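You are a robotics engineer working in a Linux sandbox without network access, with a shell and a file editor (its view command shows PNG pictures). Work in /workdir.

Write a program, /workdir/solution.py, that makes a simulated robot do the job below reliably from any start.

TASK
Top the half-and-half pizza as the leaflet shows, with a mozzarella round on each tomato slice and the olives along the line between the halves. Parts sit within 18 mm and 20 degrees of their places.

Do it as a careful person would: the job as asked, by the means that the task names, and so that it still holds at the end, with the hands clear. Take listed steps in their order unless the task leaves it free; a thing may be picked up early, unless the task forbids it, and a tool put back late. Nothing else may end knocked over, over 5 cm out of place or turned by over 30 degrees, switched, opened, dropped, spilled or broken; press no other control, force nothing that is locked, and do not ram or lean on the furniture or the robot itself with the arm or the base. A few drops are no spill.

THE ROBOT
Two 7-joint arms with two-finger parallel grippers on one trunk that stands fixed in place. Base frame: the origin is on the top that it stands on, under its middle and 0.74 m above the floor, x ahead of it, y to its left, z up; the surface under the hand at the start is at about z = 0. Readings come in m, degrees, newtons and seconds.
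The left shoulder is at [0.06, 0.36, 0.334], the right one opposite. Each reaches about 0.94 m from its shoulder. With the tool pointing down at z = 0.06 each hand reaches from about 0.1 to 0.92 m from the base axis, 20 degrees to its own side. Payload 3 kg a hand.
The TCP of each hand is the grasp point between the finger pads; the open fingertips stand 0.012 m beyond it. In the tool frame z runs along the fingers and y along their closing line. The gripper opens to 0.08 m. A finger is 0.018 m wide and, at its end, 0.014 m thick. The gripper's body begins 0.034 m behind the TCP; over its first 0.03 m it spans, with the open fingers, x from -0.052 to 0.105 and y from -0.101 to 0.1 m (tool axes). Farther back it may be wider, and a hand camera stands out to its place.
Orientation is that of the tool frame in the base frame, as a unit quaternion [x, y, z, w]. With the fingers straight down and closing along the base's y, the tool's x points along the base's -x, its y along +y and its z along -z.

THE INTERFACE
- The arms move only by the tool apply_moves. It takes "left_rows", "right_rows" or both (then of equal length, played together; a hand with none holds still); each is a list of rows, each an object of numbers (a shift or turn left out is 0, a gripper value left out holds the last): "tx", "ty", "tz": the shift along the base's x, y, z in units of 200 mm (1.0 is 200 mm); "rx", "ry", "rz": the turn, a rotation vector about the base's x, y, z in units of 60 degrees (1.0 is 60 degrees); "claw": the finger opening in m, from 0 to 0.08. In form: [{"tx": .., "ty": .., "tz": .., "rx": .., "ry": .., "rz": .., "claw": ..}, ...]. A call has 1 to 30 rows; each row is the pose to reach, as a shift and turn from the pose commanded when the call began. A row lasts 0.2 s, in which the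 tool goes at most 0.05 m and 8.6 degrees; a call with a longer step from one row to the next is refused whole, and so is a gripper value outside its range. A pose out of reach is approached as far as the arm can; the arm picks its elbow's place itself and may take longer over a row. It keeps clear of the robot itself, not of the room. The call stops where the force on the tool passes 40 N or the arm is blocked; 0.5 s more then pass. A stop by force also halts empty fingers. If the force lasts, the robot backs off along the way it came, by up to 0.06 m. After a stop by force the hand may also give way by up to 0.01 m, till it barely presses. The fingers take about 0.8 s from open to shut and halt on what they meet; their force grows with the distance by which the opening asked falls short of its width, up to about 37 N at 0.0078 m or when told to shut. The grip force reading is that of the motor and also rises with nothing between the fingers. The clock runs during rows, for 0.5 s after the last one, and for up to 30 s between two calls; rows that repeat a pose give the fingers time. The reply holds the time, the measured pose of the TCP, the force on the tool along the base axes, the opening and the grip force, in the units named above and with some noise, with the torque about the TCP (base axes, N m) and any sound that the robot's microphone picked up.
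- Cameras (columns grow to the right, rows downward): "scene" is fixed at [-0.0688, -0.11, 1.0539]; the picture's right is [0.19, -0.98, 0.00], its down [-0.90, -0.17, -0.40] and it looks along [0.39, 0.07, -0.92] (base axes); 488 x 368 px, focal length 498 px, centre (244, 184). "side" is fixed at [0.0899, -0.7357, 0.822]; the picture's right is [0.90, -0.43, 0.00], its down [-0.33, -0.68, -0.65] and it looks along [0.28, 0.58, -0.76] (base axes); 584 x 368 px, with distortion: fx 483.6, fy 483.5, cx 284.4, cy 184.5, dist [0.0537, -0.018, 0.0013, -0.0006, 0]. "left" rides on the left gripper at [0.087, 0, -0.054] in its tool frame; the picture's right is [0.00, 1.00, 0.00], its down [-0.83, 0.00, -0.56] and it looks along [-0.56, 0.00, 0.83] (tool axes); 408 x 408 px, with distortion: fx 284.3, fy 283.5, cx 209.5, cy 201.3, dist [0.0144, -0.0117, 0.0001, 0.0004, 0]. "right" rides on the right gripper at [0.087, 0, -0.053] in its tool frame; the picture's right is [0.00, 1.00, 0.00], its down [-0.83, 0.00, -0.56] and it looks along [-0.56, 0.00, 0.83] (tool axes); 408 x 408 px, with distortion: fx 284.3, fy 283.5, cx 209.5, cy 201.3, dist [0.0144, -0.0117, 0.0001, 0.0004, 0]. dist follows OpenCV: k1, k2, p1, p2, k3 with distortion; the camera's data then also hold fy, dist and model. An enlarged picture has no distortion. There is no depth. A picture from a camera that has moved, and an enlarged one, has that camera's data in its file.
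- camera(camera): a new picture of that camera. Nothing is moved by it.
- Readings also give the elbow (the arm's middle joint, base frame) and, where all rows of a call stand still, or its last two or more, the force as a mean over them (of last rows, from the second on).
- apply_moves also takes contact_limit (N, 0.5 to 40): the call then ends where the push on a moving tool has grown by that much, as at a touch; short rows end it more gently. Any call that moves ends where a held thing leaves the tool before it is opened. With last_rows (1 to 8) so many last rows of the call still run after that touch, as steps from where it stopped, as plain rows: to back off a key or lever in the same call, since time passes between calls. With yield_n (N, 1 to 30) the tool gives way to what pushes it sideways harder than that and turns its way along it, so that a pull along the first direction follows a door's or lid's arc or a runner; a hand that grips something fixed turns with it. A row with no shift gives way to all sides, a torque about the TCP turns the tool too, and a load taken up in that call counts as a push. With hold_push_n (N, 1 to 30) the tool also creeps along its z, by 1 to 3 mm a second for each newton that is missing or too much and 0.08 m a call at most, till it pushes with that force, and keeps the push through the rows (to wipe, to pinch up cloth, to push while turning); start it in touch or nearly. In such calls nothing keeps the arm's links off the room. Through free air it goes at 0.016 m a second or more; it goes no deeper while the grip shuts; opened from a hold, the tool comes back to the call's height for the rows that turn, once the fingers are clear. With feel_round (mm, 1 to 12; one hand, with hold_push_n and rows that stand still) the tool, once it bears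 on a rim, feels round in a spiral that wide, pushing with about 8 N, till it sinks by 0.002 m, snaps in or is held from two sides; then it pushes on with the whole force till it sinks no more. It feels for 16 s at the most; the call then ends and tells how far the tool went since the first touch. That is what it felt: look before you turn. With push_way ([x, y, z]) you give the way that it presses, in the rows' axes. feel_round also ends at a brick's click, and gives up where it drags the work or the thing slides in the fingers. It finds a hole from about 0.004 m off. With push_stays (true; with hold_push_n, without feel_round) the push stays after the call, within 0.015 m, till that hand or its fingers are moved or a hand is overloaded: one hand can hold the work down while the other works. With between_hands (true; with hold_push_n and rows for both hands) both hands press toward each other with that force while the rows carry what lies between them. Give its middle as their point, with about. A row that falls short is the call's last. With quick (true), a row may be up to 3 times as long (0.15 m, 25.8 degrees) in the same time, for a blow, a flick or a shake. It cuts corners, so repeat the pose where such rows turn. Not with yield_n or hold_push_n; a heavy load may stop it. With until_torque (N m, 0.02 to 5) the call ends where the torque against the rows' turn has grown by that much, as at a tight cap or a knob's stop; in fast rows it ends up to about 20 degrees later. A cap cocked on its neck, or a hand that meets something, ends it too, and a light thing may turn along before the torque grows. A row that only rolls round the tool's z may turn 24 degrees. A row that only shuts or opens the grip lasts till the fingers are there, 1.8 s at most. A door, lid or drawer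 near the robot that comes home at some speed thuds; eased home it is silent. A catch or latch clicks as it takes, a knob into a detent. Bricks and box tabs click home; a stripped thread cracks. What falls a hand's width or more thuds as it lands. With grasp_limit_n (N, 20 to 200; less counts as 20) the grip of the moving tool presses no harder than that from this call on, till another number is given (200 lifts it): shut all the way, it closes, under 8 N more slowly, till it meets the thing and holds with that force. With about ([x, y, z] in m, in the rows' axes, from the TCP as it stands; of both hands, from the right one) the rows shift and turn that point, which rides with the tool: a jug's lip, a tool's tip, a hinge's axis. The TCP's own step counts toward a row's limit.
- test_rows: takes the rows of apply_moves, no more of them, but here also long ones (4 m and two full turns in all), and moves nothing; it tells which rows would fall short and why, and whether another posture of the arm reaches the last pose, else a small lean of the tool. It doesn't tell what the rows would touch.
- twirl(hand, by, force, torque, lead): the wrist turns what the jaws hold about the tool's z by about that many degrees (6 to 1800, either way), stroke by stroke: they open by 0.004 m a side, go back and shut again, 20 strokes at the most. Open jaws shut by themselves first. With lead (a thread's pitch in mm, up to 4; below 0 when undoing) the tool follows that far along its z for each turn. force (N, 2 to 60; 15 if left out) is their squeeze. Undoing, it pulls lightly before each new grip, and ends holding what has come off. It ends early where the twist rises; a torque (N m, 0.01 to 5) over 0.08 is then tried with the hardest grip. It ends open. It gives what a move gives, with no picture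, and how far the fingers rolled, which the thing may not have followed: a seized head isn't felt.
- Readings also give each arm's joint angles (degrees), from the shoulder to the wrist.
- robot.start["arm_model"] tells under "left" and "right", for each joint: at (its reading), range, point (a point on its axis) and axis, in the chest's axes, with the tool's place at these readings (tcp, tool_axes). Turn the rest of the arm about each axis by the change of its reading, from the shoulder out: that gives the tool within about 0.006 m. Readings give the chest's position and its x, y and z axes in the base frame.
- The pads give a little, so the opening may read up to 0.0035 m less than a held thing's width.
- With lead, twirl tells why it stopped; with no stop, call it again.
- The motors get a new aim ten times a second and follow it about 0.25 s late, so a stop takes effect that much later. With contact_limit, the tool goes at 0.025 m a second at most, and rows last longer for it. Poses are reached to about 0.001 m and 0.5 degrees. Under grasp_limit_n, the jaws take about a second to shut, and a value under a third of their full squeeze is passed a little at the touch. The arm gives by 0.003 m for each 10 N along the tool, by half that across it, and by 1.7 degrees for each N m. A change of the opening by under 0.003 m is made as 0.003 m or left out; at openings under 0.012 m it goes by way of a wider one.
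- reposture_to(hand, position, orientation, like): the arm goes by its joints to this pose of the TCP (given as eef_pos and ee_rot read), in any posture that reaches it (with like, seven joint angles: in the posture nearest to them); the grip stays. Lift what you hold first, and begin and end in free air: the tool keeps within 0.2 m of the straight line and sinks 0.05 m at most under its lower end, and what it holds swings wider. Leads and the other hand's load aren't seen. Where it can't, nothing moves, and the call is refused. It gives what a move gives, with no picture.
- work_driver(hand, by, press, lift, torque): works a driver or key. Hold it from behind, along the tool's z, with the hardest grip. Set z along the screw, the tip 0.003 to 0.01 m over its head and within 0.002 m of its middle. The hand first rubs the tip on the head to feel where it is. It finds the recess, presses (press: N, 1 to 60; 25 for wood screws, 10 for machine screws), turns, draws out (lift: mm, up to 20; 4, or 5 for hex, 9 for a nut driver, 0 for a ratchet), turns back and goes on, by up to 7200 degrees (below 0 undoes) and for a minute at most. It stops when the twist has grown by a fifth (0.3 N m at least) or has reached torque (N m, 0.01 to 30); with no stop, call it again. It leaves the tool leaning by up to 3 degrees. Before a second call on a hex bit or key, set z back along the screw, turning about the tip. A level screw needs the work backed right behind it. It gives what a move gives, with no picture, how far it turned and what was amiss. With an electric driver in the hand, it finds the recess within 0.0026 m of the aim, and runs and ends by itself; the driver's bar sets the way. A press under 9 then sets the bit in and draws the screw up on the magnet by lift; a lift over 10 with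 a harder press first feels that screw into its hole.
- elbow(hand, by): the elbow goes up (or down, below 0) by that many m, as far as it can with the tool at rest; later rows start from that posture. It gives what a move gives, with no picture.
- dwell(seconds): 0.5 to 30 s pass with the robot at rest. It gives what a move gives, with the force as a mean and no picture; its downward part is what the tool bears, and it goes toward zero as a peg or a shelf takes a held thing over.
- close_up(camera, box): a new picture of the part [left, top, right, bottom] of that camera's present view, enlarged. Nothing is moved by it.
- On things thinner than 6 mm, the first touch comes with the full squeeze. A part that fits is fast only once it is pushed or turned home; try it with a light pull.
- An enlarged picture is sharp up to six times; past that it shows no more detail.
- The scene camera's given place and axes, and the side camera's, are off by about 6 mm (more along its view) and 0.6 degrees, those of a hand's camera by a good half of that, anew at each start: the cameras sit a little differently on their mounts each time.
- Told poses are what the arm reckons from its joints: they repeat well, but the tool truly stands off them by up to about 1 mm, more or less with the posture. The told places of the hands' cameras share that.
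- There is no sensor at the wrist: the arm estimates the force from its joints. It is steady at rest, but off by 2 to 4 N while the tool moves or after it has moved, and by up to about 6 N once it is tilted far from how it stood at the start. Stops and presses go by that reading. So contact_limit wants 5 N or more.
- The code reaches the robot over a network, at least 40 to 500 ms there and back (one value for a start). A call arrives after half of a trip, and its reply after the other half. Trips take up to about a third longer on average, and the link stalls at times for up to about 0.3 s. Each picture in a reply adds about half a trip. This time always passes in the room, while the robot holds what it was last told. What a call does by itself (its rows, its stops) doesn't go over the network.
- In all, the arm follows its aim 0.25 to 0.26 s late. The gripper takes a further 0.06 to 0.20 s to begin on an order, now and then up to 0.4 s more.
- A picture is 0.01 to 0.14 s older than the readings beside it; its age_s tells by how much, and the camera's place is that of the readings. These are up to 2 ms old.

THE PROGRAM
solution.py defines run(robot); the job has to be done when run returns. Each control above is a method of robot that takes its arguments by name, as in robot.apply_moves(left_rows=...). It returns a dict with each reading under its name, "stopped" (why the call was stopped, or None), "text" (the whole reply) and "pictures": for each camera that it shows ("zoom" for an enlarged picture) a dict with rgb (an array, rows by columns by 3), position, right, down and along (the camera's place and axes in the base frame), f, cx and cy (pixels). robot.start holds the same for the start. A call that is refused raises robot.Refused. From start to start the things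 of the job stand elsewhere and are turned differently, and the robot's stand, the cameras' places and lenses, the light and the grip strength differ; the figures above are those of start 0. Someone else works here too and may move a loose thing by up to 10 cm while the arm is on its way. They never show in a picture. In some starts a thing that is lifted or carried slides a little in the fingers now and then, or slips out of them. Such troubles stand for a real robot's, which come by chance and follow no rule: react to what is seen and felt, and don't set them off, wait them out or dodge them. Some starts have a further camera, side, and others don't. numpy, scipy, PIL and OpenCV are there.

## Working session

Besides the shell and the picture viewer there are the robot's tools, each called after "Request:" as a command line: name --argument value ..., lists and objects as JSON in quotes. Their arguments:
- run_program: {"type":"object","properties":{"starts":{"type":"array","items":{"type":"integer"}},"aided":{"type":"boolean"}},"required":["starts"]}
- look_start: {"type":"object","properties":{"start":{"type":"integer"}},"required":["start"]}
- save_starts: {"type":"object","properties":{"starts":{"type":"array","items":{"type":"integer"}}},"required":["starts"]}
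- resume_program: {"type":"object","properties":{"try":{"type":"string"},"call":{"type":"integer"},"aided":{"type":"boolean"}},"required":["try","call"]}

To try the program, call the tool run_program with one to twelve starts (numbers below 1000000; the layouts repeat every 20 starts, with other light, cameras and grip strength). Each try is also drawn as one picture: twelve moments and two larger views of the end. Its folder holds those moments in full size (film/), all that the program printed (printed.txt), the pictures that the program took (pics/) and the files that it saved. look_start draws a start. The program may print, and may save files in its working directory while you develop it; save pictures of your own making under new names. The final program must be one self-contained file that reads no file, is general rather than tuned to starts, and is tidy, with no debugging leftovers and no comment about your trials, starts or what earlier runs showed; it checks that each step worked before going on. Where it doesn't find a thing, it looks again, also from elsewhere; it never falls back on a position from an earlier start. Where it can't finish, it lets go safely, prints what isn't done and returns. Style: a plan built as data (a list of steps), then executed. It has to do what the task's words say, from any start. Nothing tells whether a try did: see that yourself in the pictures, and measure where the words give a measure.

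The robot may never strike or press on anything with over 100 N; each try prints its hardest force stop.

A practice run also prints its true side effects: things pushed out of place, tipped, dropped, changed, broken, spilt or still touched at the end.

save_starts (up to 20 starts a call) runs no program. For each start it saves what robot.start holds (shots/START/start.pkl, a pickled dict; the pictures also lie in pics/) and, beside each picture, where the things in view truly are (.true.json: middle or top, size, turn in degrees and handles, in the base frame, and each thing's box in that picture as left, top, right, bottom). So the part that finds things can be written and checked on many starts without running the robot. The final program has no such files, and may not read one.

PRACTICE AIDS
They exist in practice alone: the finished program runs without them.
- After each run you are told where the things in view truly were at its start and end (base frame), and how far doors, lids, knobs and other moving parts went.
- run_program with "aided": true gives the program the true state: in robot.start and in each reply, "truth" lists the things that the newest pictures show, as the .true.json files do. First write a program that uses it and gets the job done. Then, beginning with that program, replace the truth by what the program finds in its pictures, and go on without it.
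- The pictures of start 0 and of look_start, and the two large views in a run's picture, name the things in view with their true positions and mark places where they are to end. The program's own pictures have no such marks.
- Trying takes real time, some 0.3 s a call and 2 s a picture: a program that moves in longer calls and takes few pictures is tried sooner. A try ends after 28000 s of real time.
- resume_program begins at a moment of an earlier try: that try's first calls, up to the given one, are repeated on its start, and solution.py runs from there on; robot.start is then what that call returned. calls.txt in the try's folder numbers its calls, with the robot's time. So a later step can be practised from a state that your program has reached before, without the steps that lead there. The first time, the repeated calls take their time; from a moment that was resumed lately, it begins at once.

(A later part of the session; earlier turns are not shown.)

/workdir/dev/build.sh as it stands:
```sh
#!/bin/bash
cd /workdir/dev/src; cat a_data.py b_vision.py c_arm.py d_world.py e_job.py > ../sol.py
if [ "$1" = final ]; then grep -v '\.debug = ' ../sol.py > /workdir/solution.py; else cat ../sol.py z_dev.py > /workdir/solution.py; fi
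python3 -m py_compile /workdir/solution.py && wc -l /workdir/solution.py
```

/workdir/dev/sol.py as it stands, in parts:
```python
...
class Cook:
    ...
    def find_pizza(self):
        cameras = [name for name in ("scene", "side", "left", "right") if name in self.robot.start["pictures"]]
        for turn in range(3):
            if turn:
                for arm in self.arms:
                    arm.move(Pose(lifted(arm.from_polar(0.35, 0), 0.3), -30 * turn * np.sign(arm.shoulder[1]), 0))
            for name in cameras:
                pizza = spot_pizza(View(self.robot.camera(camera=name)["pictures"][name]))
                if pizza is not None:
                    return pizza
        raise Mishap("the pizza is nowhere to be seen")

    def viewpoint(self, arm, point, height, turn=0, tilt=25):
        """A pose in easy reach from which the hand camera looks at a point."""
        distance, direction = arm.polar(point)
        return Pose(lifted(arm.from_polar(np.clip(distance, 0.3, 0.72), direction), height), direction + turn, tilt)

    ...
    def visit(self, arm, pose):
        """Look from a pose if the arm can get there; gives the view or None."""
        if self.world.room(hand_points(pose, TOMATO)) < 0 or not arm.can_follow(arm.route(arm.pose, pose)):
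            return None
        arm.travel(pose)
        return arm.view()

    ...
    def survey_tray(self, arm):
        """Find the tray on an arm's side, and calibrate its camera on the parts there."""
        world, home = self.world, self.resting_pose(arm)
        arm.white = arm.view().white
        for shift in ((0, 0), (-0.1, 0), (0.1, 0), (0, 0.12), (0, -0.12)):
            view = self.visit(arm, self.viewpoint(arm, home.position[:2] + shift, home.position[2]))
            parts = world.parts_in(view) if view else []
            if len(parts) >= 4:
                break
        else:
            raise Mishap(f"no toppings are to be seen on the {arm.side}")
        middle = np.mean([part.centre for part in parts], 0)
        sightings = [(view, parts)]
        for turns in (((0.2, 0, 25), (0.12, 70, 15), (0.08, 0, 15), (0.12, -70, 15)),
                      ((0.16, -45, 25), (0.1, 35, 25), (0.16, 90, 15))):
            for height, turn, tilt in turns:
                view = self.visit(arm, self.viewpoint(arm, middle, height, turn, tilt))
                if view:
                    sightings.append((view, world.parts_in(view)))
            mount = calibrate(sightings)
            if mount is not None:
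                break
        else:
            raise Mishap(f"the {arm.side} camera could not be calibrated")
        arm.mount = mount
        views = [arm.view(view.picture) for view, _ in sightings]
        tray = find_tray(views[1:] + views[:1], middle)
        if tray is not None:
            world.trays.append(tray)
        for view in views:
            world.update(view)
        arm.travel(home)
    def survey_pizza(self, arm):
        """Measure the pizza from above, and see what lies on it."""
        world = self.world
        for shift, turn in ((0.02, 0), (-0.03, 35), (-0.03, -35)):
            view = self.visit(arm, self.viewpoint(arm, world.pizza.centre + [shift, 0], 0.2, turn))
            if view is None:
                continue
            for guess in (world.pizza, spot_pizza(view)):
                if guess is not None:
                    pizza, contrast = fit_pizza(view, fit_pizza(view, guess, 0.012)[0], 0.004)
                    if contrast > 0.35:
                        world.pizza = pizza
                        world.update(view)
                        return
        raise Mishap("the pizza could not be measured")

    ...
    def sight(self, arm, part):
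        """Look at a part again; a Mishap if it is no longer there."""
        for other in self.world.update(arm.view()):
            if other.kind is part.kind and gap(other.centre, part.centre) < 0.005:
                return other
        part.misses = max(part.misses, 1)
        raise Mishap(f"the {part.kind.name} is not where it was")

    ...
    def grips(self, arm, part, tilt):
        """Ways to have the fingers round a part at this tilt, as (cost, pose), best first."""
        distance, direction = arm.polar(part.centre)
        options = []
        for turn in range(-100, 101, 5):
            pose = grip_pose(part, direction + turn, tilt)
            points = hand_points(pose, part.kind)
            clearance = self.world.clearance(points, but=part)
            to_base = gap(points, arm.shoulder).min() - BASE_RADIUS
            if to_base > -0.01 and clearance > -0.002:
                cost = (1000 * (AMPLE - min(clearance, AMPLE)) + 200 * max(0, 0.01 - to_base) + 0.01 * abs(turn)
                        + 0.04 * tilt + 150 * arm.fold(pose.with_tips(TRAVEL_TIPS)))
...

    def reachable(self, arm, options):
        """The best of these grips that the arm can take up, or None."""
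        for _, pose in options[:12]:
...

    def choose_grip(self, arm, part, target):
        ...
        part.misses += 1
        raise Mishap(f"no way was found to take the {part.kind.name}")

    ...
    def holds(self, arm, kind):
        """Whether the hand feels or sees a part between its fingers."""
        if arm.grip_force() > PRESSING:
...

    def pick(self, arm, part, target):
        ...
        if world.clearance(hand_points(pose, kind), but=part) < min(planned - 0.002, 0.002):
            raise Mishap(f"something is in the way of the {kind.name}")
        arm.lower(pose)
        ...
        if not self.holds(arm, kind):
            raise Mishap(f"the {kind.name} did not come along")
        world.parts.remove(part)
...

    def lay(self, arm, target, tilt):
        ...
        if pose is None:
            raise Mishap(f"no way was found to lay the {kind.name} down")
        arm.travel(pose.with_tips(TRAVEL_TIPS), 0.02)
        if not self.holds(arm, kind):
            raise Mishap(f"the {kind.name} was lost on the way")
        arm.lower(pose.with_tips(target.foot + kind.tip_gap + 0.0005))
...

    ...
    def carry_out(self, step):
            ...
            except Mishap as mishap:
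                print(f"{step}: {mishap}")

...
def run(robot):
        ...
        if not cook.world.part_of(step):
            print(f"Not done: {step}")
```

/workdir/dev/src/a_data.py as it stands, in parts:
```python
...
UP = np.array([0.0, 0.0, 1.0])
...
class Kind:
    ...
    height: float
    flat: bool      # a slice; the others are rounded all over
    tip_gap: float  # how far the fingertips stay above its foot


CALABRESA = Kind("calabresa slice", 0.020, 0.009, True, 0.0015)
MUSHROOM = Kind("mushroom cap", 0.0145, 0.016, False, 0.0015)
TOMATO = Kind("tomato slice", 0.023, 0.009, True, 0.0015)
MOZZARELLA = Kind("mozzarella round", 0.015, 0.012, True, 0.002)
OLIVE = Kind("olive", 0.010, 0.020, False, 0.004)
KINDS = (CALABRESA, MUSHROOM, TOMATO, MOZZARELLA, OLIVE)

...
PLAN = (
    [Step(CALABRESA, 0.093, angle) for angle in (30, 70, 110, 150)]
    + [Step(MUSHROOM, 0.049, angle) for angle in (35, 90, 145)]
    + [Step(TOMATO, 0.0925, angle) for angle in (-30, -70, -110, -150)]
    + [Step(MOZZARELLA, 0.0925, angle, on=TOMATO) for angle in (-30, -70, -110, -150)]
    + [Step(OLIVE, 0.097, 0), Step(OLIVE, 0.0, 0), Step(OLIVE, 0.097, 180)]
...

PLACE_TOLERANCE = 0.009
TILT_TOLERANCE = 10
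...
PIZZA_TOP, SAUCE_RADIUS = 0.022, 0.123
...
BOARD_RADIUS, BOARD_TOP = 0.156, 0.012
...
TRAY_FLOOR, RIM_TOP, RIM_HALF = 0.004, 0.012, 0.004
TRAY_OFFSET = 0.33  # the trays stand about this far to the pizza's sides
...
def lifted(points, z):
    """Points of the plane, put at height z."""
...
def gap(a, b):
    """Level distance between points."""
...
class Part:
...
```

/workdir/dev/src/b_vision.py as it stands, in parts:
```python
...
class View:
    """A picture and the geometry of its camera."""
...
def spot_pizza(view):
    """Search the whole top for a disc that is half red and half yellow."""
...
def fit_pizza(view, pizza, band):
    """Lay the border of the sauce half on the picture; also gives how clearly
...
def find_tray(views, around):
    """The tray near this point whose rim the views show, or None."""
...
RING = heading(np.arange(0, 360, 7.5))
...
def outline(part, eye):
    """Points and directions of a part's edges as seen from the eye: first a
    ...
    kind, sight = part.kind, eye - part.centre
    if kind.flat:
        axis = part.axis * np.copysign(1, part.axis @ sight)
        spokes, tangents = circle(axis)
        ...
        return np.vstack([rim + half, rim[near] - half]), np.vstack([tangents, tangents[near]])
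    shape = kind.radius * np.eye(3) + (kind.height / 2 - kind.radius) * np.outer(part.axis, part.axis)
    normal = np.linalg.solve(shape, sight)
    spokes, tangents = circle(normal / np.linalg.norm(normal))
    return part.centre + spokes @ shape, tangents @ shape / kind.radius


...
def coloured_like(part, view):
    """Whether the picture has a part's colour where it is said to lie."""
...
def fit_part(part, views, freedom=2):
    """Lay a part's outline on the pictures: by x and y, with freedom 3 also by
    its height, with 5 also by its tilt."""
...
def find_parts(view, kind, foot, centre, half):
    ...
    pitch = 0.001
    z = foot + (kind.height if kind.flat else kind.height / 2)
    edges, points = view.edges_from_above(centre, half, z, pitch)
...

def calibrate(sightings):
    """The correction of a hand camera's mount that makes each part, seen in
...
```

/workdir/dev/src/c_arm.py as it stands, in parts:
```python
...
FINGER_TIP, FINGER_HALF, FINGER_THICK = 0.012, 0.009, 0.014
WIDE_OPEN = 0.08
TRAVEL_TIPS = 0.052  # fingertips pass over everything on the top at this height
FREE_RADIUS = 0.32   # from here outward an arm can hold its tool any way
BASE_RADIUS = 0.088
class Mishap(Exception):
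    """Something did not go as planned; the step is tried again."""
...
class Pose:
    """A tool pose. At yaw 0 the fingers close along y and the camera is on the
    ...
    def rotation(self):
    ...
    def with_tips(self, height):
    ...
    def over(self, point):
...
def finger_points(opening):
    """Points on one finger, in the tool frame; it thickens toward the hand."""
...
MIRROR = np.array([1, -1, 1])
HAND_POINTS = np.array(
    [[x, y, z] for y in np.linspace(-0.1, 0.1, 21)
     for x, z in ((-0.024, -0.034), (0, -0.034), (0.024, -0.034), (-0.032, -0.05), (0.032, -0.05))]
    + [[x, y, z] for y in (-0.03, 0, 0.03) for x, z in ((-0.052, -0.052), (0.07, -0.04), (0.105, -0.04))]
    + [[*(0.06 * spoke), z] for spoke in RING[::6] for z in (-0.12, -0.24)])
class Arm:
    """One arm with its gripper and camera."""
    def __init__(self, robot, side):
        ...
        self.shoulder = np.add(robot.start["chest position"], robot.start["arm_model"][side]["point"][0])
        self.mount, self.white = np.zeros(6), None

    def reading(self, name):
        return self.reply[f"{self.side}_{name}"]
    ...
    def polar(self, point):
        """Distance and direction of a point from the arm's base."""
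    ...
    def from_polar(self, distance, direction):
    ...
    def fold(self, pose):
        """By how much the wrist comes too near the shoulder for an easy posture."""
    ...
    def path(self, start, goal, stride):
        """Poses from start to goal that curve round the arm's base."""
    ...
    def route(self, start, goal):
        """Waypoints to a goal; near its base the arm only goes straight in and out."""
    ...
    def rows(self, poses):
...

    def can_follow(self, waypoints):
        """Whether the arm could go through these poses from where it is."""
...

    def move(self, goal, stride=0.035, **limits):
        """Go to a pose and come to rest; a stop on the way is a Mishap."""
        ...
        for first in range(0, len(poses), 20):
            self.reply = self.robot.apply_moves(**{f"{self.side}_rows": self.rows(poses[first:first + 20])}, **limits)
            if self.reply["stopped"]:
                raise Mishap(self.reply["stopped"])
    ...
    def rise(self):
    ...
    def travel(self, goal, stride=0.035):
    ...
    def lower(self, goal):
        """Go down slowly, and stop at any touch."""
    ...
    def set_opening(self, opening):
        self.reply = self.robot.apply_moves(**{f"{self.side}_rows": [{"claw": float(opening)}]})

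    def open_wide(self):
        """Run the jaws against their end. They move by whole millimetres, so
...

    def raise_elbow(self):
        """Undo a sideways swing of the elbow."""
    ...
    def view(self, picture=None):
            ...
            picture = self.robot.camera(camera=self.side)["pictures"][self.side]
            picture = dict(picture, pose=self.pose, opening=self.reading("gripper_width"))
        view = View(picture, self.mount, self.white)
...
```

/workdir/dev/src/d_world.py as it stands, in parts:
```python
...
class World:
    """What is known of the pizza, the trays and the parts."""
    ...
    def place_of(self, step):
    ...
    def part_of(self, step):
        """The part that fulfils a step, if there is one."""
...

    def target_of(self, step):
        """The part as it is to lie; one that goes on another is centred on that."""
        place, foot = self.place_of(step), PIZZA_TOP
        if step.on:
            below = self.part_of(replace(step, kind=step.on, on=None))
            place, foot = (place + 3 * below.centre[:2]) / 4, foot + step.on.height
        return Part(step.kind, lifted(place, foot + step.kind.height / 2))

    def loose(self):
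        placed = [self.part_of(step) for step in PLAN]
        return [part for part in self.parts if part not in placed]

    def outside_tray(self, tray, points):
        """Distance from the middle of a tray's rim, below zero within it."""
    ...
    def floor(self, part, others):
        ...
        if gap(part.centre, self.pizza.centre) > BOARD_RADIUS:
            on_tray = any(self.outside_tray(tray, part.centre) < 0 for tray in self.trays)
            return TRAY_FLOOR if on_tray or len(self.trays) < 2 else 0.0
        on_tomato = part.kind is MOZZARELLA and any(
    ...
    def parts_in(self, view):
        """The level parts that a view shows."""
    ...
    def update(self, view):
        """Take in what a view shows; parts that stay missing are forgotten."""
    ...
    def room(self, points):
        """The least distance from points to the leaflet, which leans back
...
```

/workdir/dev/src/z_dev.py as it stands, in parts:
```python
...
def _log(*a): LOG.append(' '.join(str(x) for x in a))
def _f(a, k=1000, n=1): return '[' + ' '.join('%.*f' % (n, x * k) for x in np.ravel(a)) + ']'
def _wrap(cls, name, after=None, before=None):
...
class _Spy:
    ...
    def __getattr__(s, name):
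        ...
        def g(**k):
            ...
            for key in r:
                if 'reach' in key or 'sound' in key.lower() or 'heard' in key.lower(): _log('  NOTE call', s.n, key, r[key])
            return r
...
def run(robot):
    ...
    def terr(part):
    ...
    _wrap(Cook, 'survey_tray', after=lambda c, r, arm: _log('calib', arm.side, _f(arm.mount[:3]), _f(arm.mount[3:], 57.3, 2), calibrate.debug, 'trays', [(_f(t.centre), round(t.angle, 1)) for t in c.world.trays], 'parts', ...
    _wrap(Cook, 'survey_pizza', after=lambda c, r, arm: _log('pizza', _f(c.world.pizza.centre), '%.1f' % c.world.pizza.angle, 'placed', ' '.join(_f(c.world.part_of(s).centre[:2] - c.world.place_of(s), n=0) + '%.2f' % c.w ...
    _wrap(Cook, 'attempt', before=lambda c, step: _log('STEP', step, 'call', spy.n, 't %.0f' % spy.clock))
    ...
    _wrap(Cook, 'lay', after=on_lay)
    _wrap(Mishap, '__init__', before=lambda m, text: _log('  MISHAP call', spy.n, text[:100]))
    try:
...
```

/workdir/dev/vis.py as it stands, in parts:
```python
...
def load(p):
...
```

View /tmp/m.png

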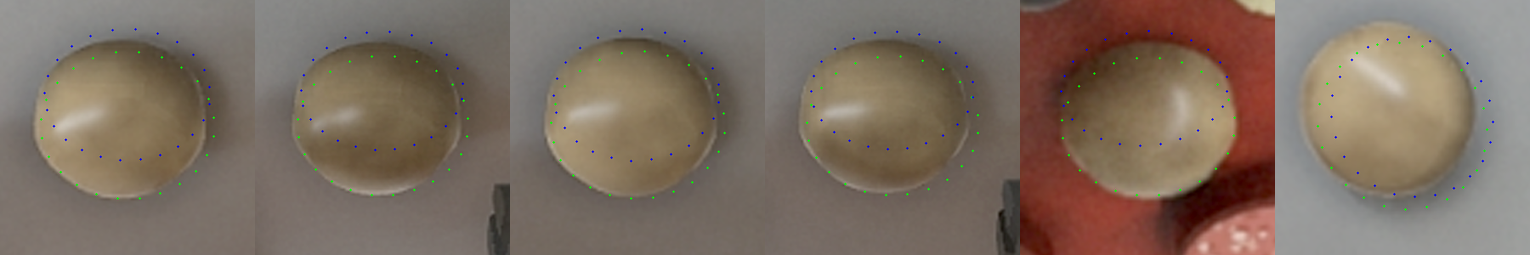

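```bash
cd /workdir/dev/src; df -h /workdir | tail -1; du -sh /workdir/runs; python3 - <<'E'
import re
def sub(f, a, b, n=1):
    s=open(f).read(); assert s.count(a)>=1, (f,a); open(f,'w').write(s.replace(a,b) if n==0 else s.replace(a,b,n))
sub('a_data.py','''    flat: bool      # a slice; the others are rounded all over
    tip_gap: float  # how far the fingertips stay above its foot


CALABRESA = Kind("calabresa slice", 0.020, 0.009, True, 0.0015)
MUSHROOM = Kind("mushroom cap", 0.0145, 0.016, False, 0.0015)
TOMATO = Kind("tomato slice", 0.023, 0.009, True, 0.0015)
MOZZARELLA = Kind("mozzarella round", 0.015, 0.012, True, 0.002)
OLIVE = Kind("olive", 0.010, 0.020, False, 0.004)
''','''    dome: float     # the height of its rounded top; 0 for a slice
    squeeze: float  # how far under its width the jaws close


CALABRESA = Kind("calabresa slice", 0.020, 0.009, 0.0, 0.0014)
MUSHROOM = Kind("mushroom cap", 0.0145, 0.016, 0.0107, 0.0012)
TOMATO = Kind("tomato slice", 0.023, 0.009, 0.0, 0.0014)
MOZZARELLA = Kind("mozzarella round", 0.015, 0.012, 0.0, 0.0011)
OLIVE = Kind("olive", 0.010, 0.020, 0.010, 0.0011)
''')
sub('a_data.py','PLACE_TOLERANCE = 0.009','PLACE_TOLERANCE = 0.010')
sub('b_vision.py','''    if kind.flat:
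        axis = part.axis''','''    if not kind.dome:
        axis = part.axis''')
sub('b_vision.py','''(kind.height / 2 - kind.radius) * np.outer''','''(kind.dome - kind.radius) * np.outer''')
sub('b_vision.py','''    return part.centre + spokes @ shape, tangents''','''    return part.centre + (kind.height / 2 - kind.dome) * part.axis + spokes @ shape, tangents''')
sub('b_vision.py','''    if kind.flat:
        face =''','''    if not kind.dome:
        face =''')
sub('b_vision.py','z = foot + (kind.height if kind.flat else kind.height / 2)','z = foot + kind.height - kind.dome')
sub('b_vision.py','''def calibrate(''','''def find_held(view, part, pose):
    """A part that should be between the fingers, where it has slid to, or None."""
    def support(candidate):
        values, seen = view.support(*outline(candidate, view.eye))
        return values.sum() / max(seen.sum(), len(RING) / 2)

    slides = np.arange(-0.008, 0.0081, 0.001)
    shifts = pose.rotation.apply([(x, 0, z) for x in slides for z in slides[2::2]])
    best = max((replace(part, centre=part.centre + shift) for shift in shifts),
               key=lambda other: support(other) - 10 * np.linalg.norm(other.centre - part.centre))
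    best = fit_part(best, [view], 3)
    find_held.debug = (support(best), coloured_like(best, view), pose.rotation.inv().apply(best.centre - part.centre))
    return best if support(best) > 0.35 and coloured_like(best, view) else None


def calibrate(''')
sub('c_arm.py','''WIDE_OPEN = 0.08
''','''PAD = np.array([0.0, 0.0, 0.006])  # the raised middle of the pads, in the tool frame
''')
sub('c_arm.py','''        self.mount, self.white = np.zeros(6), None
''','''        self.mount, self.white = np.zeros(6), None
        self.load = None  # the part in the fingers as it lay, and the pose that took it
''')
s=open('c_arm.py').read()
a=s.index('    def open_wide(self):'); b=s.index('    def raise_elbow')
s=s[:a]+'''    def close_gently(self, opening):
        """Close to within half a millimetre of an opening. The jaws move by
        whole millimetres, three at least, and press hard if they are asked for
        a millimetre under a thing's width; so the last three are asked as two."""
        now = self.reading("gripper_width")
        self.set_opening(now + round(opening - now, 3) + 0.003)
        self.set_opening(self.reading("gripper_width") - 0.0021)

    def grip_force(self):
        forces = [self.reading("grip_force")]
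        while len(forces) < 5 and (len(forces) < 2 or min(forces) < 0.5):
            self.reply = self.robot.dwell(seconds=0.5)
            forces.append(self.reading("grip_force"))
        return float(np.median(forces))

'''+s[b:]
a=s.index('    def can_follow'); b=s.index('    def move(')
s=s[:a]+'''    def trace(self, waypoints):
        """Poses along the way from where the arm is through these waypoints."""
        return [pose for start, goal in zip([self.pose] + waypoints, waypoints)
                for pose in self.path(start, goal, 0.04)[::-3][::-1]]

    def can_follow(self, poses):
        try:
            reply = self.robot.test_rows(**{f"{self.side}_rows": self.rows(poses[:30])})
        except self.robot.Refused:
            return False
        return "fall short" not in reply["text"]

    def play(self, rows, **limits):
        try:
            self.reply = self.robot.apply_moves(**{f"{self.side}_rows": rows}, **limits)
        except self.robot.Refused as refusal:
            raise Mishap(str(refusal)) from refusal

'''+s[b:]
s=s.replace('''            self.reply = self.robot.apply_moves(**{f"{self.side}_rows": self.rows(poses[first:first + 20])}, **limits)
''','''            self.play(self.rows(poses[first:first + 20]), **limits)
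''')
s=s.replace('''        self.reply = self.robot.apply_moves(**{f"{self.side}_rows": [{"claw": float(opening)}]})
''','''        self.play([{"claw": float(opening)}])
''')
open('c_arm.py','w').write(s)

sub('d_world.py','''    def target_of(self, step):
        """The part as it is to lie; one that goes on another is centred on that."""
        place, foot = self.place_of(step), PIZZA_TOP
        if step.on:
            below = self.part_of(replace(step, kind=step.on, on=None))
            place''','''    def target_of(self, step):
        """The part as it is to lie; one that goes on another is centred on
        that, and has no target without it."""
        place, foot = self.place_of(step), PIZZA_TOP
        if step.on:
            below = self.part_of(replace(step, kind=step.on, on=None))
            if below is None:
                return None
            place''')
sub('d_world.py','''    def loose(self):
        placed = [self.part_of(step) for step in PLAN]
        return [part for part in self.parts if part not in placed]
''','''    def pending(self):
        return [step for step in PLAN if not self.part_of(step)]

    def loose(self, kind):
        """The parts of a kind that were seen last time and have no place yet."""
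        placed = [self.part_of(step) for step in PLAN]
        return [part for part in self.parts if part.kind is kind and not part.misses and part not in placed]

    def short_of(self, kind):
        """Whether a part of this kind is unaccounted for."""
        return len(self.loose(kind)) < sum(step.kind is kind for step in self.pending())

    def on_tray(self, part):
        return any(self.outside_tray(tray, part.centre) < 0 for tray in self.trays)
''')
sub('d_world.py','''            on_tray = any(self.outside_tray(tray, part.centre) < 0 for tray in self.trays)
            return TRAY_FLOOR if on_tray or len''','''            return TRAY_FLOOR if self.on_tray(part) or len''')
E
cat > e_job.py <<'E'

# ------------------------------------------------------------- the work

TILTS = (0, 15, 25, 30, 35, 40)
AMPLE = 0.006        # more clearance than this is no better
FINGER_ROOM = 0.004  # between each open finger and the part
TIP_GAP = 0.0015     # between the fingertips and what the part lies on
PRESSING = 0.25      # the grip force in N that tells of a part between the pads
ATTEMPTS, ROUNDS = 6, 3


def grip_pose(part, yaw, tilt):
    """The pose with the pads at a part's middle, or as low as the tips allow."""
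    pose = Pose(part.centre, yaw, tilt)
    pose = replace(pose, position=part.centre - pose.rotation.apply(PAD))
    return pose.with_tips(max(pose.position[2] - pose.tip_depth, part.foot + TIP_GAP))


def hand_points(pose, kind):
    finger = finger_points(2 * (kind.radius + FINGER_ROOM))
    return pose.place(np.vstack([finger, finger * MIRROR, HAND_POINTS]))


class Cook:
    def __init__(self, robot):
        self.robot = robot
        self.left, self.right = self.arms = Arm(robot, "left"), Arm(robot, "right")
        self.world = None

    # Getting about.

    def arms_for(self, point):
        """Both arms, first the one on whose side of the pizza a point lies."""
        return self.arms if point[1] > self.world.pizza.centre[1] else self.arms[::-1]

    def viewpoint(self, arm, point, height, turn=0, tilt=25):
        """A pose in easy reach from which the hand camera looks at a point."""
        distance, direction = arm.polar(point)
        return Pose(lifted(arm.from_polar(np.clip(distance, 0.3, 0.72), direction), height), direction + turn, tilt)

    def resting_pose(self, arm):
        beside = self.world.pizza.centre + [-0.03, np.copysign(TRAY_OFFSET + 0.02, arm.shoulder[1])]
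        return self.viewpoint(arm, beside, 0.22)

    def rest(self, arms):
        """Bring hands up beside the pizza, first the one that makes room."""
        def outward(arm):
            return np.sign(arm.shoulder[1]) * (self.resting_pose(arm).position - arm.pose.position)[1]

        for arm in sorted(arms, key=outward, reverse=True):
            goal = self.resting_pose(arm)
            if arm.pose.position[2] > goal.position[2] + 0.01:
                arm.travel(arm.pose.over(goal.position))
            if np.linalg.norm(arm.pose.position - goal.position) > 0.01:
                arm.travel(goal)

    def clear_way(self, arm):
        self.rest([other for other in self.arms if other is not arm])

    def can_go(self, arm, goal, *further):
        """Whether the arm can travel to a pose, and on through further ones."""
        poses = arm.trace(arm.route(arm.pose, goal) + list(further))
        return all(self.world.room(hand_points(pose, TOMATO)) > 0 for pose in poses) and arm.can_follow(poses)

    def visit(self, arm, pose):
        """Look from a pose if the arm can get there; gives the view or None."""
        self.clear_way(arm)
        if not self.can_go(arm, pose):
            return None
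        arm.travel(pose)
        return arm.view()

    # Looking round.

    def find_pizza(self):
        cameras = [name for name in ("scene", "side", "left", "right") if name in self.robot.start["pictures"]]
        for turn in range(3):
            if turn:
                for arm in self.arms:
                    arm.move(Pose(lifted(arm.from_polar(0.35, 0), 0.3), -30 * turn * np.sign(arm.shoulder[1]), 0))
            for name in cameras:
                pizza = spot_pizza(View(self.robot.camera(camera=name)["pictures"][name]))
                if pizza is not None:
                    return pizza
        raise Mishap("the pizza is nowhere to be seen")

    def survey_tray(self, arm):
        """Find the tray on an arm's side, and calibrate its camera on the parts there."""
        world, home = self.world, self.resting_pose(arm)
        arm.white = arm.view().white
        for shift in ((0, 0), (-0.1, 0), (0.1, 0), (0, 0.12), (0, -0.12)):
            view = self.visit(arm, self.viewpoint(arm, home.position[:2] + shift, home.position[2]))
            parts = world.parts_in(view) if view else []
            if len(parts) >= 4:
                break
        else:
            raise Mishap(f"no toppings are to be seen on the {arm.side}")
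        middle = np.mean([part.centre for part in parts], 0)
        sightings = [(view, parts)]
        for turns in (((0.2, 0, 25), (0.12, 70, 15), (0.08, 0, 15), (0.12, -70, 15)),
                      ((0.16, -45, 25), (0.1, 35, 25), (0.16, 90, 15))):
            for height, turn, tilt in turns:
                view = self.visit(arm, self.viewpoint(arm, middle, height, turn, tilt))
                if view:
                    sightings.append((view, world.parts_in(view)))
            mount = calibrate(sightings)
            if mount is not None:
                break
        else:
            raise Mishap(f"the {arm.side} camera could not be calibrated")
        arm.mount = mount
        views = [arm.view(view.picture) for view, _ in sightings]
        tray = find_tray(views[1:] + views[:1], middle)
        if tray is not None:
            world.trays.append(tray)
        for view in views:
            world.update(view)

    def survey_pizza(self, arm):
        """Measure the pizza from above, and see what lies on it."""
        world = self.world
        for shift, turn in ((0.02, 0), (-0.03, 35), (-0.03, -35)):
            view = self.visit(arm, self.viewpoint(arm, world.pizza.centre + [shift, 0], 0.2, turn))
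            if view is None:
                continue
            for guess in (world.pizza, spot_pizza(view)):
                if guess is not None:
                    pizza, contrast = fit_pizza(view, fit_pizza(view, guess, 0.012)[0], 0.004)
                    if contrast > 0.35:
                        world.pizza = pizza
                        world.update(view)
                        return
        raise Mishap("the pizza could not be measured")

    def look_at(self, point, found):
        """Look at a spot from several sides, till something is found."""
        arm = self.arms_for(point)[0]
        for height, turn in ((0.13, 0), (0.11, 50), (0.11, -50), (0.2, 0)):
            view = self.visit(arm, self.viewpoint(arm, point, height, turn))
            if view:
                self.world.update(view)
                if found():
                    return

    def search(self, kind):
        """Look all over the top until all parts of a kind are accounted for."""
        world = self.world
        for aside in (0.33, 0.07, 0.2, 0.46):
            for arm in self.arms:
                for ahead in (-0.1, 0.06):
                    point = world.pizza.centre + [ahead, np.copysign(aside, arm.shoulder[1])]
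                    view = self.visit(arm, self.viewpoint(arm, point, 0.16))
                    if view:
                        world.update(view)
                        if not world.short_of(kind):
                            return

    def sight(self, arm, part):
        """Look at a part again; a Mishap if it is no longer there."""
        for other in self.world.update(arm.view()):
            if other.kind is part.kind and gap(other.centre, part.centre) < 0.005:
                return other
        part.misses = max(part.misses, 1)
        raise Mishap(f"the {part.kind.name} is not where it was")

    # Choosing how to hold.

    def grips(self, arm, part, tilt, moving):
        """Ways to have the fingers round a part at this tilt, as (cost, pose),
        best first. The part being moved is no obstacle."""
        direction = arm.polar(part.centre)[1]
        options = []
        for turn in range(-100, 101, 5):
            pose = grip_pose(part, direction + turn, tilt)
            points = hand_points(pose, part.kind)
            clearance = self.world.clearance(points, but=moving)
            to_base = gap(points, arm.shoulder).min() - BASE_RADIUS
            if to_base > -0.01 and clearance > -0.002:
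                cost = (1000 * (AMPLE - min(clearance, AMPLE)) + 200 * max(0, 0.01 - to_base) + 0.01 * abs(turn)
                        + 0.06 * tilt + 150 * arm.fold(pose.with_tips(TRAVEL_TIPS)))
                options.append((cost, pose))
        return sorted(options, key=lambda option: option[0])

    def reachable(self, arm, options):
        """The best of these grips that the arm can take up, or None."""
        for _, pose in options[:12]:
            above = pose.with_tips(TRAVEL_TIPS)
            if self.can_go(arm, above, pose, above):
                return pose
        return None

    def choose_grip(self, part, target):
        """An arm and its grip on a part, at a tilt with which it can also be laid on its target."""
        for arm in self.arms_for(part.centre):
            self.clear_way(arm)
            choices = [(self.grips(arm, part, tilt, part), self.grips(arm, target, tilt, part)) for tilt in TILTS]
            for takes, lays in sorted(filter(all, choices), key=lambda choice: choice[0][0][0] + choice[1][0][0]):
                pose = self.reachable(arm, takes)
                if pose and self.reachable(arm, lays):
                    return arm, pose
        part.misses += 1
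        raise Mishap(f"no way was found to take the {part.kind.name}")

    # Picking and placing.

    def pinch(self, arm, kind):
        """Close just onto a part, and a little further if the fingers feel nothing."""
        opening = 2 * kind.radius - kind.squeeze
        for _ in range(2):
            arm.close_gently(opening)
            if arm.grip_force() > PRESSING:
                return
            opening = arm.reading("gripper_width") - 0.001
            arm.set_opening(2 * (kind.radius + FINGER_ROOM))
        arm.close_gently(opening)

    def carried(self, arm):
        """Where the part in the fingers is, unless it has slid."""
        part, taken = arm.load
        return Part(part.kind, arm.pose.place(taken.rotation.inv().apply(part.centre - taken.position)))

    def holds(self, arm):
        """Whether the hand feels or sees a part between its fingers."""
        return arm.grip_force() > PRESSING or find_held(arm.view(), self.carried(arm), arm.pose) is not None

    def pick(self, arm, part, pose):
        world, kind = self.world, part.kind
        planned = world.clearance(hand_points(pose, kind), but=part)
        arm.travel(pose.with_tips(TRAVEL_TIPS))
        arm.set_opening(2 * (kind.radius + FINGER_ROOM))
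        part = self.sight(arm, part)
        arm.lower(grip_pose(part, pose.yaw, pose.tilt).with_tips(part.foot + kind.height + 0.008))
        part = self.sight(arm, part)
        pose = grip_pose(part, pose.yaw, pose.tilt)
        if world.clearance(hand_points(pose, kind), but=part) < min(planned - 0.002, 0.002):
            raise Mishap(f"something is in the way of the {kind.name}")
        arm.lower(pose)
        world.parts.remove(part)
        arm.load = part, arm.pose
        self.pinch(arm, kind)
        arm.rise()
        if not self.holds(arm):
            raise Mishap(f"the {kind.name} did not come along")

    def set_down(self, arm, pose):
        """Lower the part in the fingers, let go and draw back."""
        try:
            arm.lower(replace(pose, position=pose.position + 0.0005 * UP))
        except Mishap:
            if arm.pose.position[2] > pose.position[2] + 0.008:
                raise
        arm.set_opening(2 * arm.load[0].kind.radius + 0.005)
        arm.load = None
        arm.move(pose.with_tips(TRAVEL_TIPS + 0.02), 0.012)

    def lay(self, arm, target, tilt):
        world, kind = self.world, target.kind
        pose = self.reachable(arm, self.grips(arm, target, tilt, None))
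        if pose is None:
            raise Mishap(f"no way was found to lay the {kind.name} down")
        arm.travel(pose.with_tips(TRAVEL_TIPS), 0.02)
        view, carried = arm.view(), self.carried(arm)
        held = find_held(view, carried, arm.pose)
        if held is None and arm.grip_force() <= PRESSING:
            raise Mishap(f"the {kind.name} was lost on the way")
        self.debug = fit_pizza(view, world.pizza, 0.004)
        self.set_down(arm, pose)
        world.update(arm.view())

    def recover(self, arm):
        """Put back what the hand still holds; if it has lost it, see where it went."""
        part, taken = arm.load
        try:
            if self.holds(arm):
                arm.travel(taken.with_tips(TRAVEL_TIPS), 0.02)
                self.set_down(arm, taken)
        except Mishap as mishap:
            print(f"Putting the {part.kind.name} back: {mishap}")
        arm.set_opening(2 * (part.kind.radius + FINGER_ROOM))
        arm.load = None
        self.look_at(arm.pose.position, lambda: not self.world.short_of(part.kind))

    def attempt(self, step):
        """Take one part, strays first, to a step's place and see that it is there."""
        world = self.world
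        part = max(world.loose(step.kind), key=lambda part: (
            not world.on_tray(part), self.arms_for(part.centre)[0].polar(part.centre)[0]))
        target = world.target_of(step)
        arm, pose = self.choose_grip(part, target)
        try:
            self.pick(arm, part, pose)
            self.lay(arm, target, pose.tilt)
        except Mishap as mishap:
            print(f"{step}: {mishap}")
            if arm.load:
                self.recover(arm)
            elif world.short_of(step.kind):
                self.look_at(part.centre, lambda: not world.short_of(step.kind))
            return
        if not world.part_of(step):
            self.look_at(target.centre, lambda: not world.short_of(step.kind))
        arm.raise_elbow()

    def carry_out(self, step):
        world = self.world
        for _ in range(ATTEMPTS):
            try:
                if not world.part_of(step) and not world.loose(step.kind):
                    self.search(step.kind)
                if world.part_of(step) or not world.loose(step.kind) or not world.target_of(step):
                    return
                self.attempt(step)
            except Mishap as mishap:
                print(f"{step}: {mishap}")

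    def inspect(self):
        """Look the pizza over; a part counts as placed only if it shows now."""
        world = self.world
        world.parts = [part for part in world.parts if gap(part.centre, world.pizza.centre) > BOARD_RADIUS]
        self.survey_pizza(self.right)
        for step in PLAN:
            if not world.part_of(step):
                self.look_at(world.place_of(step), lambda: not world.short_of(step.kind))

    def work(self):
        self.world = World(self.find_pizza())
        self.rest(self.arms)
        for arm in self.arms:
            self.survey_tray(arm)
        self.survey_pizza(self.left)
        for _ in range(ROUNDS):
            for step in PLAN:
                self.carry_out(step)
            self.inspect()
            if not self.world.pending():
                break
        self.rest(self.arms)


def run(robot):
    cook = Cook(robot)
    try:
        cook.work()
    except Mishap as mishap:
        print(f"Stopped: {mishap}")
    for step in cook.world.pending() if cook.world else PLAN:
        print(f"Not done: {step}")
E
python3 - <<'E'
s=open('z_dev.py').read()
s=s.replace("""                if 'reach' in key or 'sound' in key.lower() or 'heard' in key.lower(): _log""","""                if 'sound' in key.lower() or 'heard' in key.lower(): _log""")
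a=s.index("    _wrap(Cook, 'survey_pizza'"); b=s.index("    _wrap(Mishap")
s=s[:a]+'''    def state(c): return 'pizza ' + _f(c.world.pizza.centre) + ' %.1f' % c.world.pizza.angle + ' placed ' + ' '.join(_f(c.world.part_of(s).centre[:2] - c.world.place_of(s), n=0) + '%.2f' % c.world.part_of(s).score if c.world.part_of(s) else '-' for s in PLAN) + ' loose ' + ' '.join(k.name[:4] + str(len(c.world.loose(k))) for k in KINDS) + ' all %d' % len(c.world.parts)
    _wrap(Cook, 'survey_pizza', after=lambda c, r, arm: _log(state(c)))
    _wrap(Cook, 'work', after=lambda c, r: _log('FINAL', state(c)))
    _wrap(Cook, 'attempt', before=lambda c, step: _log('STEP', step, 'call', spy.n, 't %.0f' % spy.clock))
    _wrap(Cook, 'search', before=lambda c, *a: _log('  SEARCH', spy.n))
    _wrap(Cook, 'look_at', before=lambda c, p, f: _log('  LOOKAT', _f(p, n=0), spy.n), after=lambda c, r, p, f: _log('  ->', f(), spy.n))
    _wrap(Cook, 'sight', after=lambda c, r, arm, part: _log('  sight', _f(r.centre), '%.2f' % r.score, terr(r)))
    def on_reach(c, r, arm, options):
        if r is None: _log('  UNREACH tilt', options[0][1].tilt if options else None, len(options))
    _wrap(Cook, 'reachable', after=on_reach)
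    def on_grip(c, r, part, target):
        arm, r = r
        d, a = arm.polar(part.centre)
        _log('  grip', arm.side, 'r %.3f turn %.0f tilt %d clear %.1f' % (d, r.yaw - a, r.tilt, 1000 * c.world.clearance(hand_points(r, part.kind), but=part)), 'tests', spy.tests)
    _wrap(Cook, 'choose_grip', after=on_grip)
    _wrap(Arm, 'grip_force', after=lambda arm, r: _log('  force %.2f width %.1f z %.1f' % (r, arm.reading('gripper_width') * 1000, arm.pose.position[2] * 1000)))
    fh = globals()['find_held']
    def held(view, part, pose):
        r = fh(view, part, pose); d = held.debug
        _log('  held', r is not None, '%.2f' % d[0], d[1], _f(d[2])); return r
    globals()['find_held'] = held
    def on_lay(c, r, arm, target, *a):
        q = [p for p in c.world.parts if p.kind is target.kind and gap(p.centre, target.centre) < 0.03]
        _log('  laid turn %.0f' % (arm.pose.yaw - arm.polar(target.centre)[1]), [(_f(p.centre - target.centre), round(float(p.score), 2), terr(p)) for p in q], 'pz', _f(c.debug[0].centre - c.world.pizza.centre), '%.2f' % c.debug[1])
    _wrap(Cook, 'lay', after=on_lay)
'''+s[b:]
open('z_dev.py','w').write(s)
E
cd ..; ./build.sh
```

```text
/dev/vda        252G  1.8G   80G   3% /
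314M	/workdir/runs
1210 /workdir/solution.py
```

Request:
run_program --starts '[1,2,3,4]' --aided true

```text
start 1: the program ran to its end; ended at 728 s after 565 calls; force stops 0; side effects: none; picture: runs/018_start1/film.png
truly, at the start (base frame, m): calabresa slice middle [0.251, 0.383, 0.009], turned -179.0 degrees; calabresa slice middle [0.316, 0.374, 0.009], turned -119.0 degrees; calabresa slice middle [0.374, 0.364, 0.009], turned -103.0 degrees; calabresa slice middle [0.439, 0.357, 0.009], turned -132.0 degrees; mushroom cap middle [0.261, 0.283, 0.012], turned -168.0 degrees; mushroom cap middle [0.332, 0.27, 0.012], turned 4.0 degrees; mushroom cap middle [0.398, 0.26, 0.012], turned 22.0 degrees; tomato slice middle [0.265, -0.377, 0.009], turned 139.0 degrees; tomato slice middle [0.326, -0.37, 0.009], turned -155.0 degrees; tomato slice middle [0.385, -0.365, 0.009], turned -78.0 degrees; tomato slice middle [0.449, -0.362, 0.009], turned -105.0 degrees; mozzarella round middle [0.26, -0.316, 0.01], turned -64.0 degrees; mozzarella round middle [0.323, -0.312, 0.01], turned -145.0 degrees; mozzarella round middle [0.384, -0.307, 0.01], turned 77.0 degrees; mozzarella round middle [0.446, -0.302, 0.01], turned 6.0 degrees; black olive middle [0.287, -0.259, 0.014], turned -127.0 degrees
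truly, at the end (base frame, m): calabresa slice middle [0.252, 0.061, 0.026], turned 122.0 degrees; calabresa slice middle [0.302, 0.1, 0.026], turned -169.0 degrees; calabresa slice middle [0.367, 0.1, 0.026], turned 161.0 degrees; calabresa slice middle [0.411, 0.055, 0.026], turned -117.0 degrees; mushroom cap middle [0.293, 0.04, 0.029], turned -163.0 degrees; mushroom cap middle [0.331, 0.061, 0.029], turned 15.0 degrees; mushroom cap middle [0.369, 0.039, 0.029], turned 28.0 degrees; tomato slice middle [0.253, -0.034, 0.026], turned 177.0 degrees; tomato slice middle [0.3, -0.075, 0.026], turned -73.0 degrees; tomato slice middle [0.362, -0.078, 0.026], turned 46.0 degrees; tomato slice middle [0.412, -0.038, 0.026], turned -93.0 degrees; mozzarella round middle [0.254, -0.032, 0.037], turned -17.0 degrees; mozzarella round middle [0.301, -0.074, 0.037], turned -105.0 degrees; mozzarella round middle [0.364, -0.076, 0.037], turned 111.0 degrees; mozzarella round middle [0.412, -0.037, 0.037], turned 41.0 degrees; black olive middle [0.238, 0.015, 0.032], turned -116.0 degrees
mushroom cap at 49 mm, 35 degrees: the mushroom cap is not where it was
mushroom cap at 49 mm, 35 degrees: the mushroom cap is not where it was
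mushroom cap at 49 mm, 145 degrees: the mushroom cap is not where it was

start 2: the program ran to its end; ended at 742 s after 538 calls; force stops 0; side effects: none; picture: runs/018_start2/film.png
truly, at the start (base frame, m): calabresa slice middle [0.302, 0.384, 0.009], turned -169.0 degrees; calabresa slice middle [0.366, 0.386, 0.009], turned -109.0 degrees; calabresa slice middle [0.426, 0.387, 0.009], turned -93.0 degrees; calabresa slice middle [0.491, 0.39, 0.009], turned -122.0 degrees; mushroom cap middle [0.328, 0.286, 0.012], turned -158.0 degrees; mushroom cap middle [0.4, 0.286, 0.012], turned 14.0 degrees; mushroom cap middle [0.467, 0.288, 0.012], turned 32.0 degrees; tomato slice middle [0.274, -0.365, 0.009], turned 130.0 degrees; tomato slice middle [0.336, -0.367, 0.009], turned -164.0 degrees; tomato slice middle [0.395, -0.371, 0.009], turned -87.0 degrees; tomato slice middle [0.458, -0.378, 0.009], turned -113.0 degrees; mozzarella round middle [0.278, -0.303, 0.01], turned -72.0 degrees; mozzarella round middle [0.341, -0.309, 0.01], turned -154.0 degrees; mozzarella round middle [0.402, -0.314, 0.01], turned 69.0 degrees; mozzarella round middle [0.464, -0.318, 0.01], turned -3.0 degrees; black olive middle [0.313, -0.252, 0.014], turned -135.0 degrees
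truly, at the end (base frame, m): calabresa slice middle [0.301, 0.056, 0.026], turned 164.0 degrees; calabresa slice middle [0.35, 0.096, 0.026], turned -171.0 degrees; calabresa slice middle [0.413, 0.097, 0.026], turned 163.0 degrees; calabresa slice middle [0.462, 0.055, 0.026], turned -113.0 degrees; mushroom cap middle [0.341, 0.037, 0.029], turned -156.0 degrees; mushroom cap middle [0.381, 0.058, 0.029], turned -57.0 degrees; mushroom cap middle [0.419, 0.037, 0.029], turned 31.0 degrees; tomato slice middle [0.3, -0.037, 0.026], turned 105.0 degrees; tomato slice middle [0.348, -0.078, 0.026], turned -157.0 degrees; tomato slice middle [0.412, -0.078, 0.026], turned -36.0 degrees; tomato slice middle [0.461, -0.038, 0.026], turned -76.0 degrees; mozzarella round middle [0.3, -0.036, 0.037], turned -33.0 degrees; mozzarella round middle [0.348, -0.076, 0.037], turned -120.0 degrees; mozzarella round middle [0.412, -0.077, 0.037], turned 99.0 degrees; mozzarella round middle [0.461, -0.037, 0.037], turned 31.0 degrees; black olive middle [0.284, 0.011, 0.032], turned -100.0 degrees
tomato slice at 92 mm, -70 degrees: the tomato slice is not where it was

start 3: the program ran to its end; ended at 650 s after 498 calls; force stops 0; side effects: none; picture: runs/018_start3/film.png
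truly, at the start (base frame, m): calabresa slice middle [0.255, 0.565, 0.009], turned -173.0 degrees; calabresa slice middle [0.32, 0.563, 0.009], turned -112.0 degrees; calabresa slice middle [0.379, 0.561, 0.009], turned -97.0 degrees; calabresa slice middle [0.444, 0.56, 0.009], turned -126.0 degrees; mushroom cap middle [0.275, 0.466, 0.012], turned -162.0 degrees; mushroom cap middle [0.347, 0.462, 0.012], turned 11.0 degrees; mushroom cap middle [0.414, 0.459, 0.012], turned 29.0 degrees; tomato slice middle [0.191, -0.182, 0.009], turned 149.0 degrees; tomato slice middle [0.25, -0.164, 0.009], turned -145.0 degrees; tomato slice middle [0.307, -0.149, 0.009], turned -68.0 degrees; tomato slice middle [0.369, -0.135, 0.009], turned -94.0 degrees; mozzarella round middle [0.175, -0.123, 0.01], turned -53.0 degrees; mozzarella round middle [0.236, -0.108, 0.01], turned -135.0 degrees; mozzarella round middle [0.295, -0.092, 0.01], turned 87.0 degrees; mozzarella round middle [0.356, -0.076, 0.01], turned 16.0 degrees; black olive middle [0.191, -0.063, 0.014], turned -117.0 degrees
truly, at the end (base frame, m): calabresa slice middle [0.301, 0.258, 0.026], turned -162.0 degrees; calabresa slice middle [0.349, 0.299, 0.026], turned 162.0 degrees; calabresa slice middle [0.413, 0.299, 0.026], turned 136.0 degrees; calabresa slice middle [0.462, 0.257, 0.026], turned -139.0 degrees; mushroom cap middle [0.338, 0.241, 0.029], turned 158.0 degrees; mushroom cap middle [0.381, 0.26, 0.029], turned -7.0 degrees; mushroom cap middle [0.42, 0.24, 0.029], turned -1.0 degrees; tomato slice middle [0.3, 0.166, 0.026], turned 106.0 degrees; tomato slice middle [0.347, 0.124, 0.026], turned -142.0 degrees; tomato slice middle [0.412, 0.123, 0.026], turned -20.0 degrees;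 tomato slice middle [0.461, 0.164, 0.026], turned -157.0 degrees; mozzarella round middle [0.301, 0.165, 0.037], turned -52.0 degrees; mozzarella round middle [0.348, 0.124, 0.037], turned -130.0 degrees; mozzarella round middle [0.412, 0.123, 0.037], turned 93.0 degrees; mozzarella round middle [0.461, 0.164, 0.037], turned 26.0 degrees; black olive middle [0.283, 0.212, 0.032], turned 155.0 degrees

start 4: the program ran to its end; ended at 840 s after 494 calls; force stops 0; side effects: none; picture: runs/018_start4/film.png
truly, at the start (base frame, m): calabresa slice middle [0.237, 0.55, 0.009], turned -147.0 degrees; calabresa slice middle [0.296, 0.577, 0.009], turned -86.0 degrees; calabresa slice middle [0.351, 0.601, 0.009], turned -71.0 degrees; calabresa slice middle [0.409, 0.629, 0.009], turned -100.0 degrees; mushroom cap middle [0.299, 0.471, 0.012], turned -136.0 degrees; mushroom cap middle [0.366, 0.498, 0.012], turned 37.0 degrees; mushroom cap middle [0.427, 0.525, 0.012], turned 55.0 degrees; tomato slice middle [0.167, -0.166, 0.009], turned 143.0 degrees; tomato slice middle [0.227, -0.154, 0.009], turned -151.0 degrees; tomato slice middle [0.285, -0.145, 0.009], turned -75.0 degrees; tomato slice middle [0.349, -0.138, 0.009], turned -101.0 degrees; mozzarella round middle [0.157, -0.104, 0.01], turned -60.0 degrees; mozzarella round middle [0.219, -0.096, 0.01], turned -141.0 degrees; mozzarella round middle [0.28, -0.088, 0.01], turned 81.0 degrees; mozzarella round middle [0.342, -0.079, 0.01], turned 10.0 degrees; black olive middle [0.18, -0.047, 0.014], turned -123.0 degrees
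truly, at the end (base frame, m): calabresa slice middle [0.301, 0.257, 0.026], turned 148.0 degrees; calabresa slice middle [0.349, 0.297, 0.026], turned -176.0 degrees; calabresa slice middle [0.411, 0.296, 0.026], turned 155.0 degrees; calabresa slice middle [0.462, 0.257, 0.026], turned -122.0 degrees; mushroom cap middle [0.337, 0.24, 0.029], turned -180.0 degrees; mushroom cap middle [0.38, 0.257, 0.029], turned -75.0 degrees; mushroom cap middle [0.421, 0.238, 0.029], turned 52.0 degrees; tomato slice middle [0.297, 0.165, 0.026], turned 92.0 degrees; tomato slice middle [0.346, 0.125, 0.026], turned -148.0 degrees; tomato slice middle [0.409, 0.124, 0.026], turned -24.0 degrees; tomato slice middle [0.458, 0.164, 0.026], turned -156.0 degrees; mozzarella round middle [0.298, 0.165, 0.037], turned -63.0 degrees; mozzarella round middle [0.347, 0.125, 0.037], turned -141.0 degrees; mozzarella round middle [0.41, 0.125, 0.037], turned 84.0 degrees; mozzarella round middle [0.458, 0.165, 0.037], turned 22.0 degrees; black olive middle [0.28, 0.212, 0.032], turned 146.0 degrees
```

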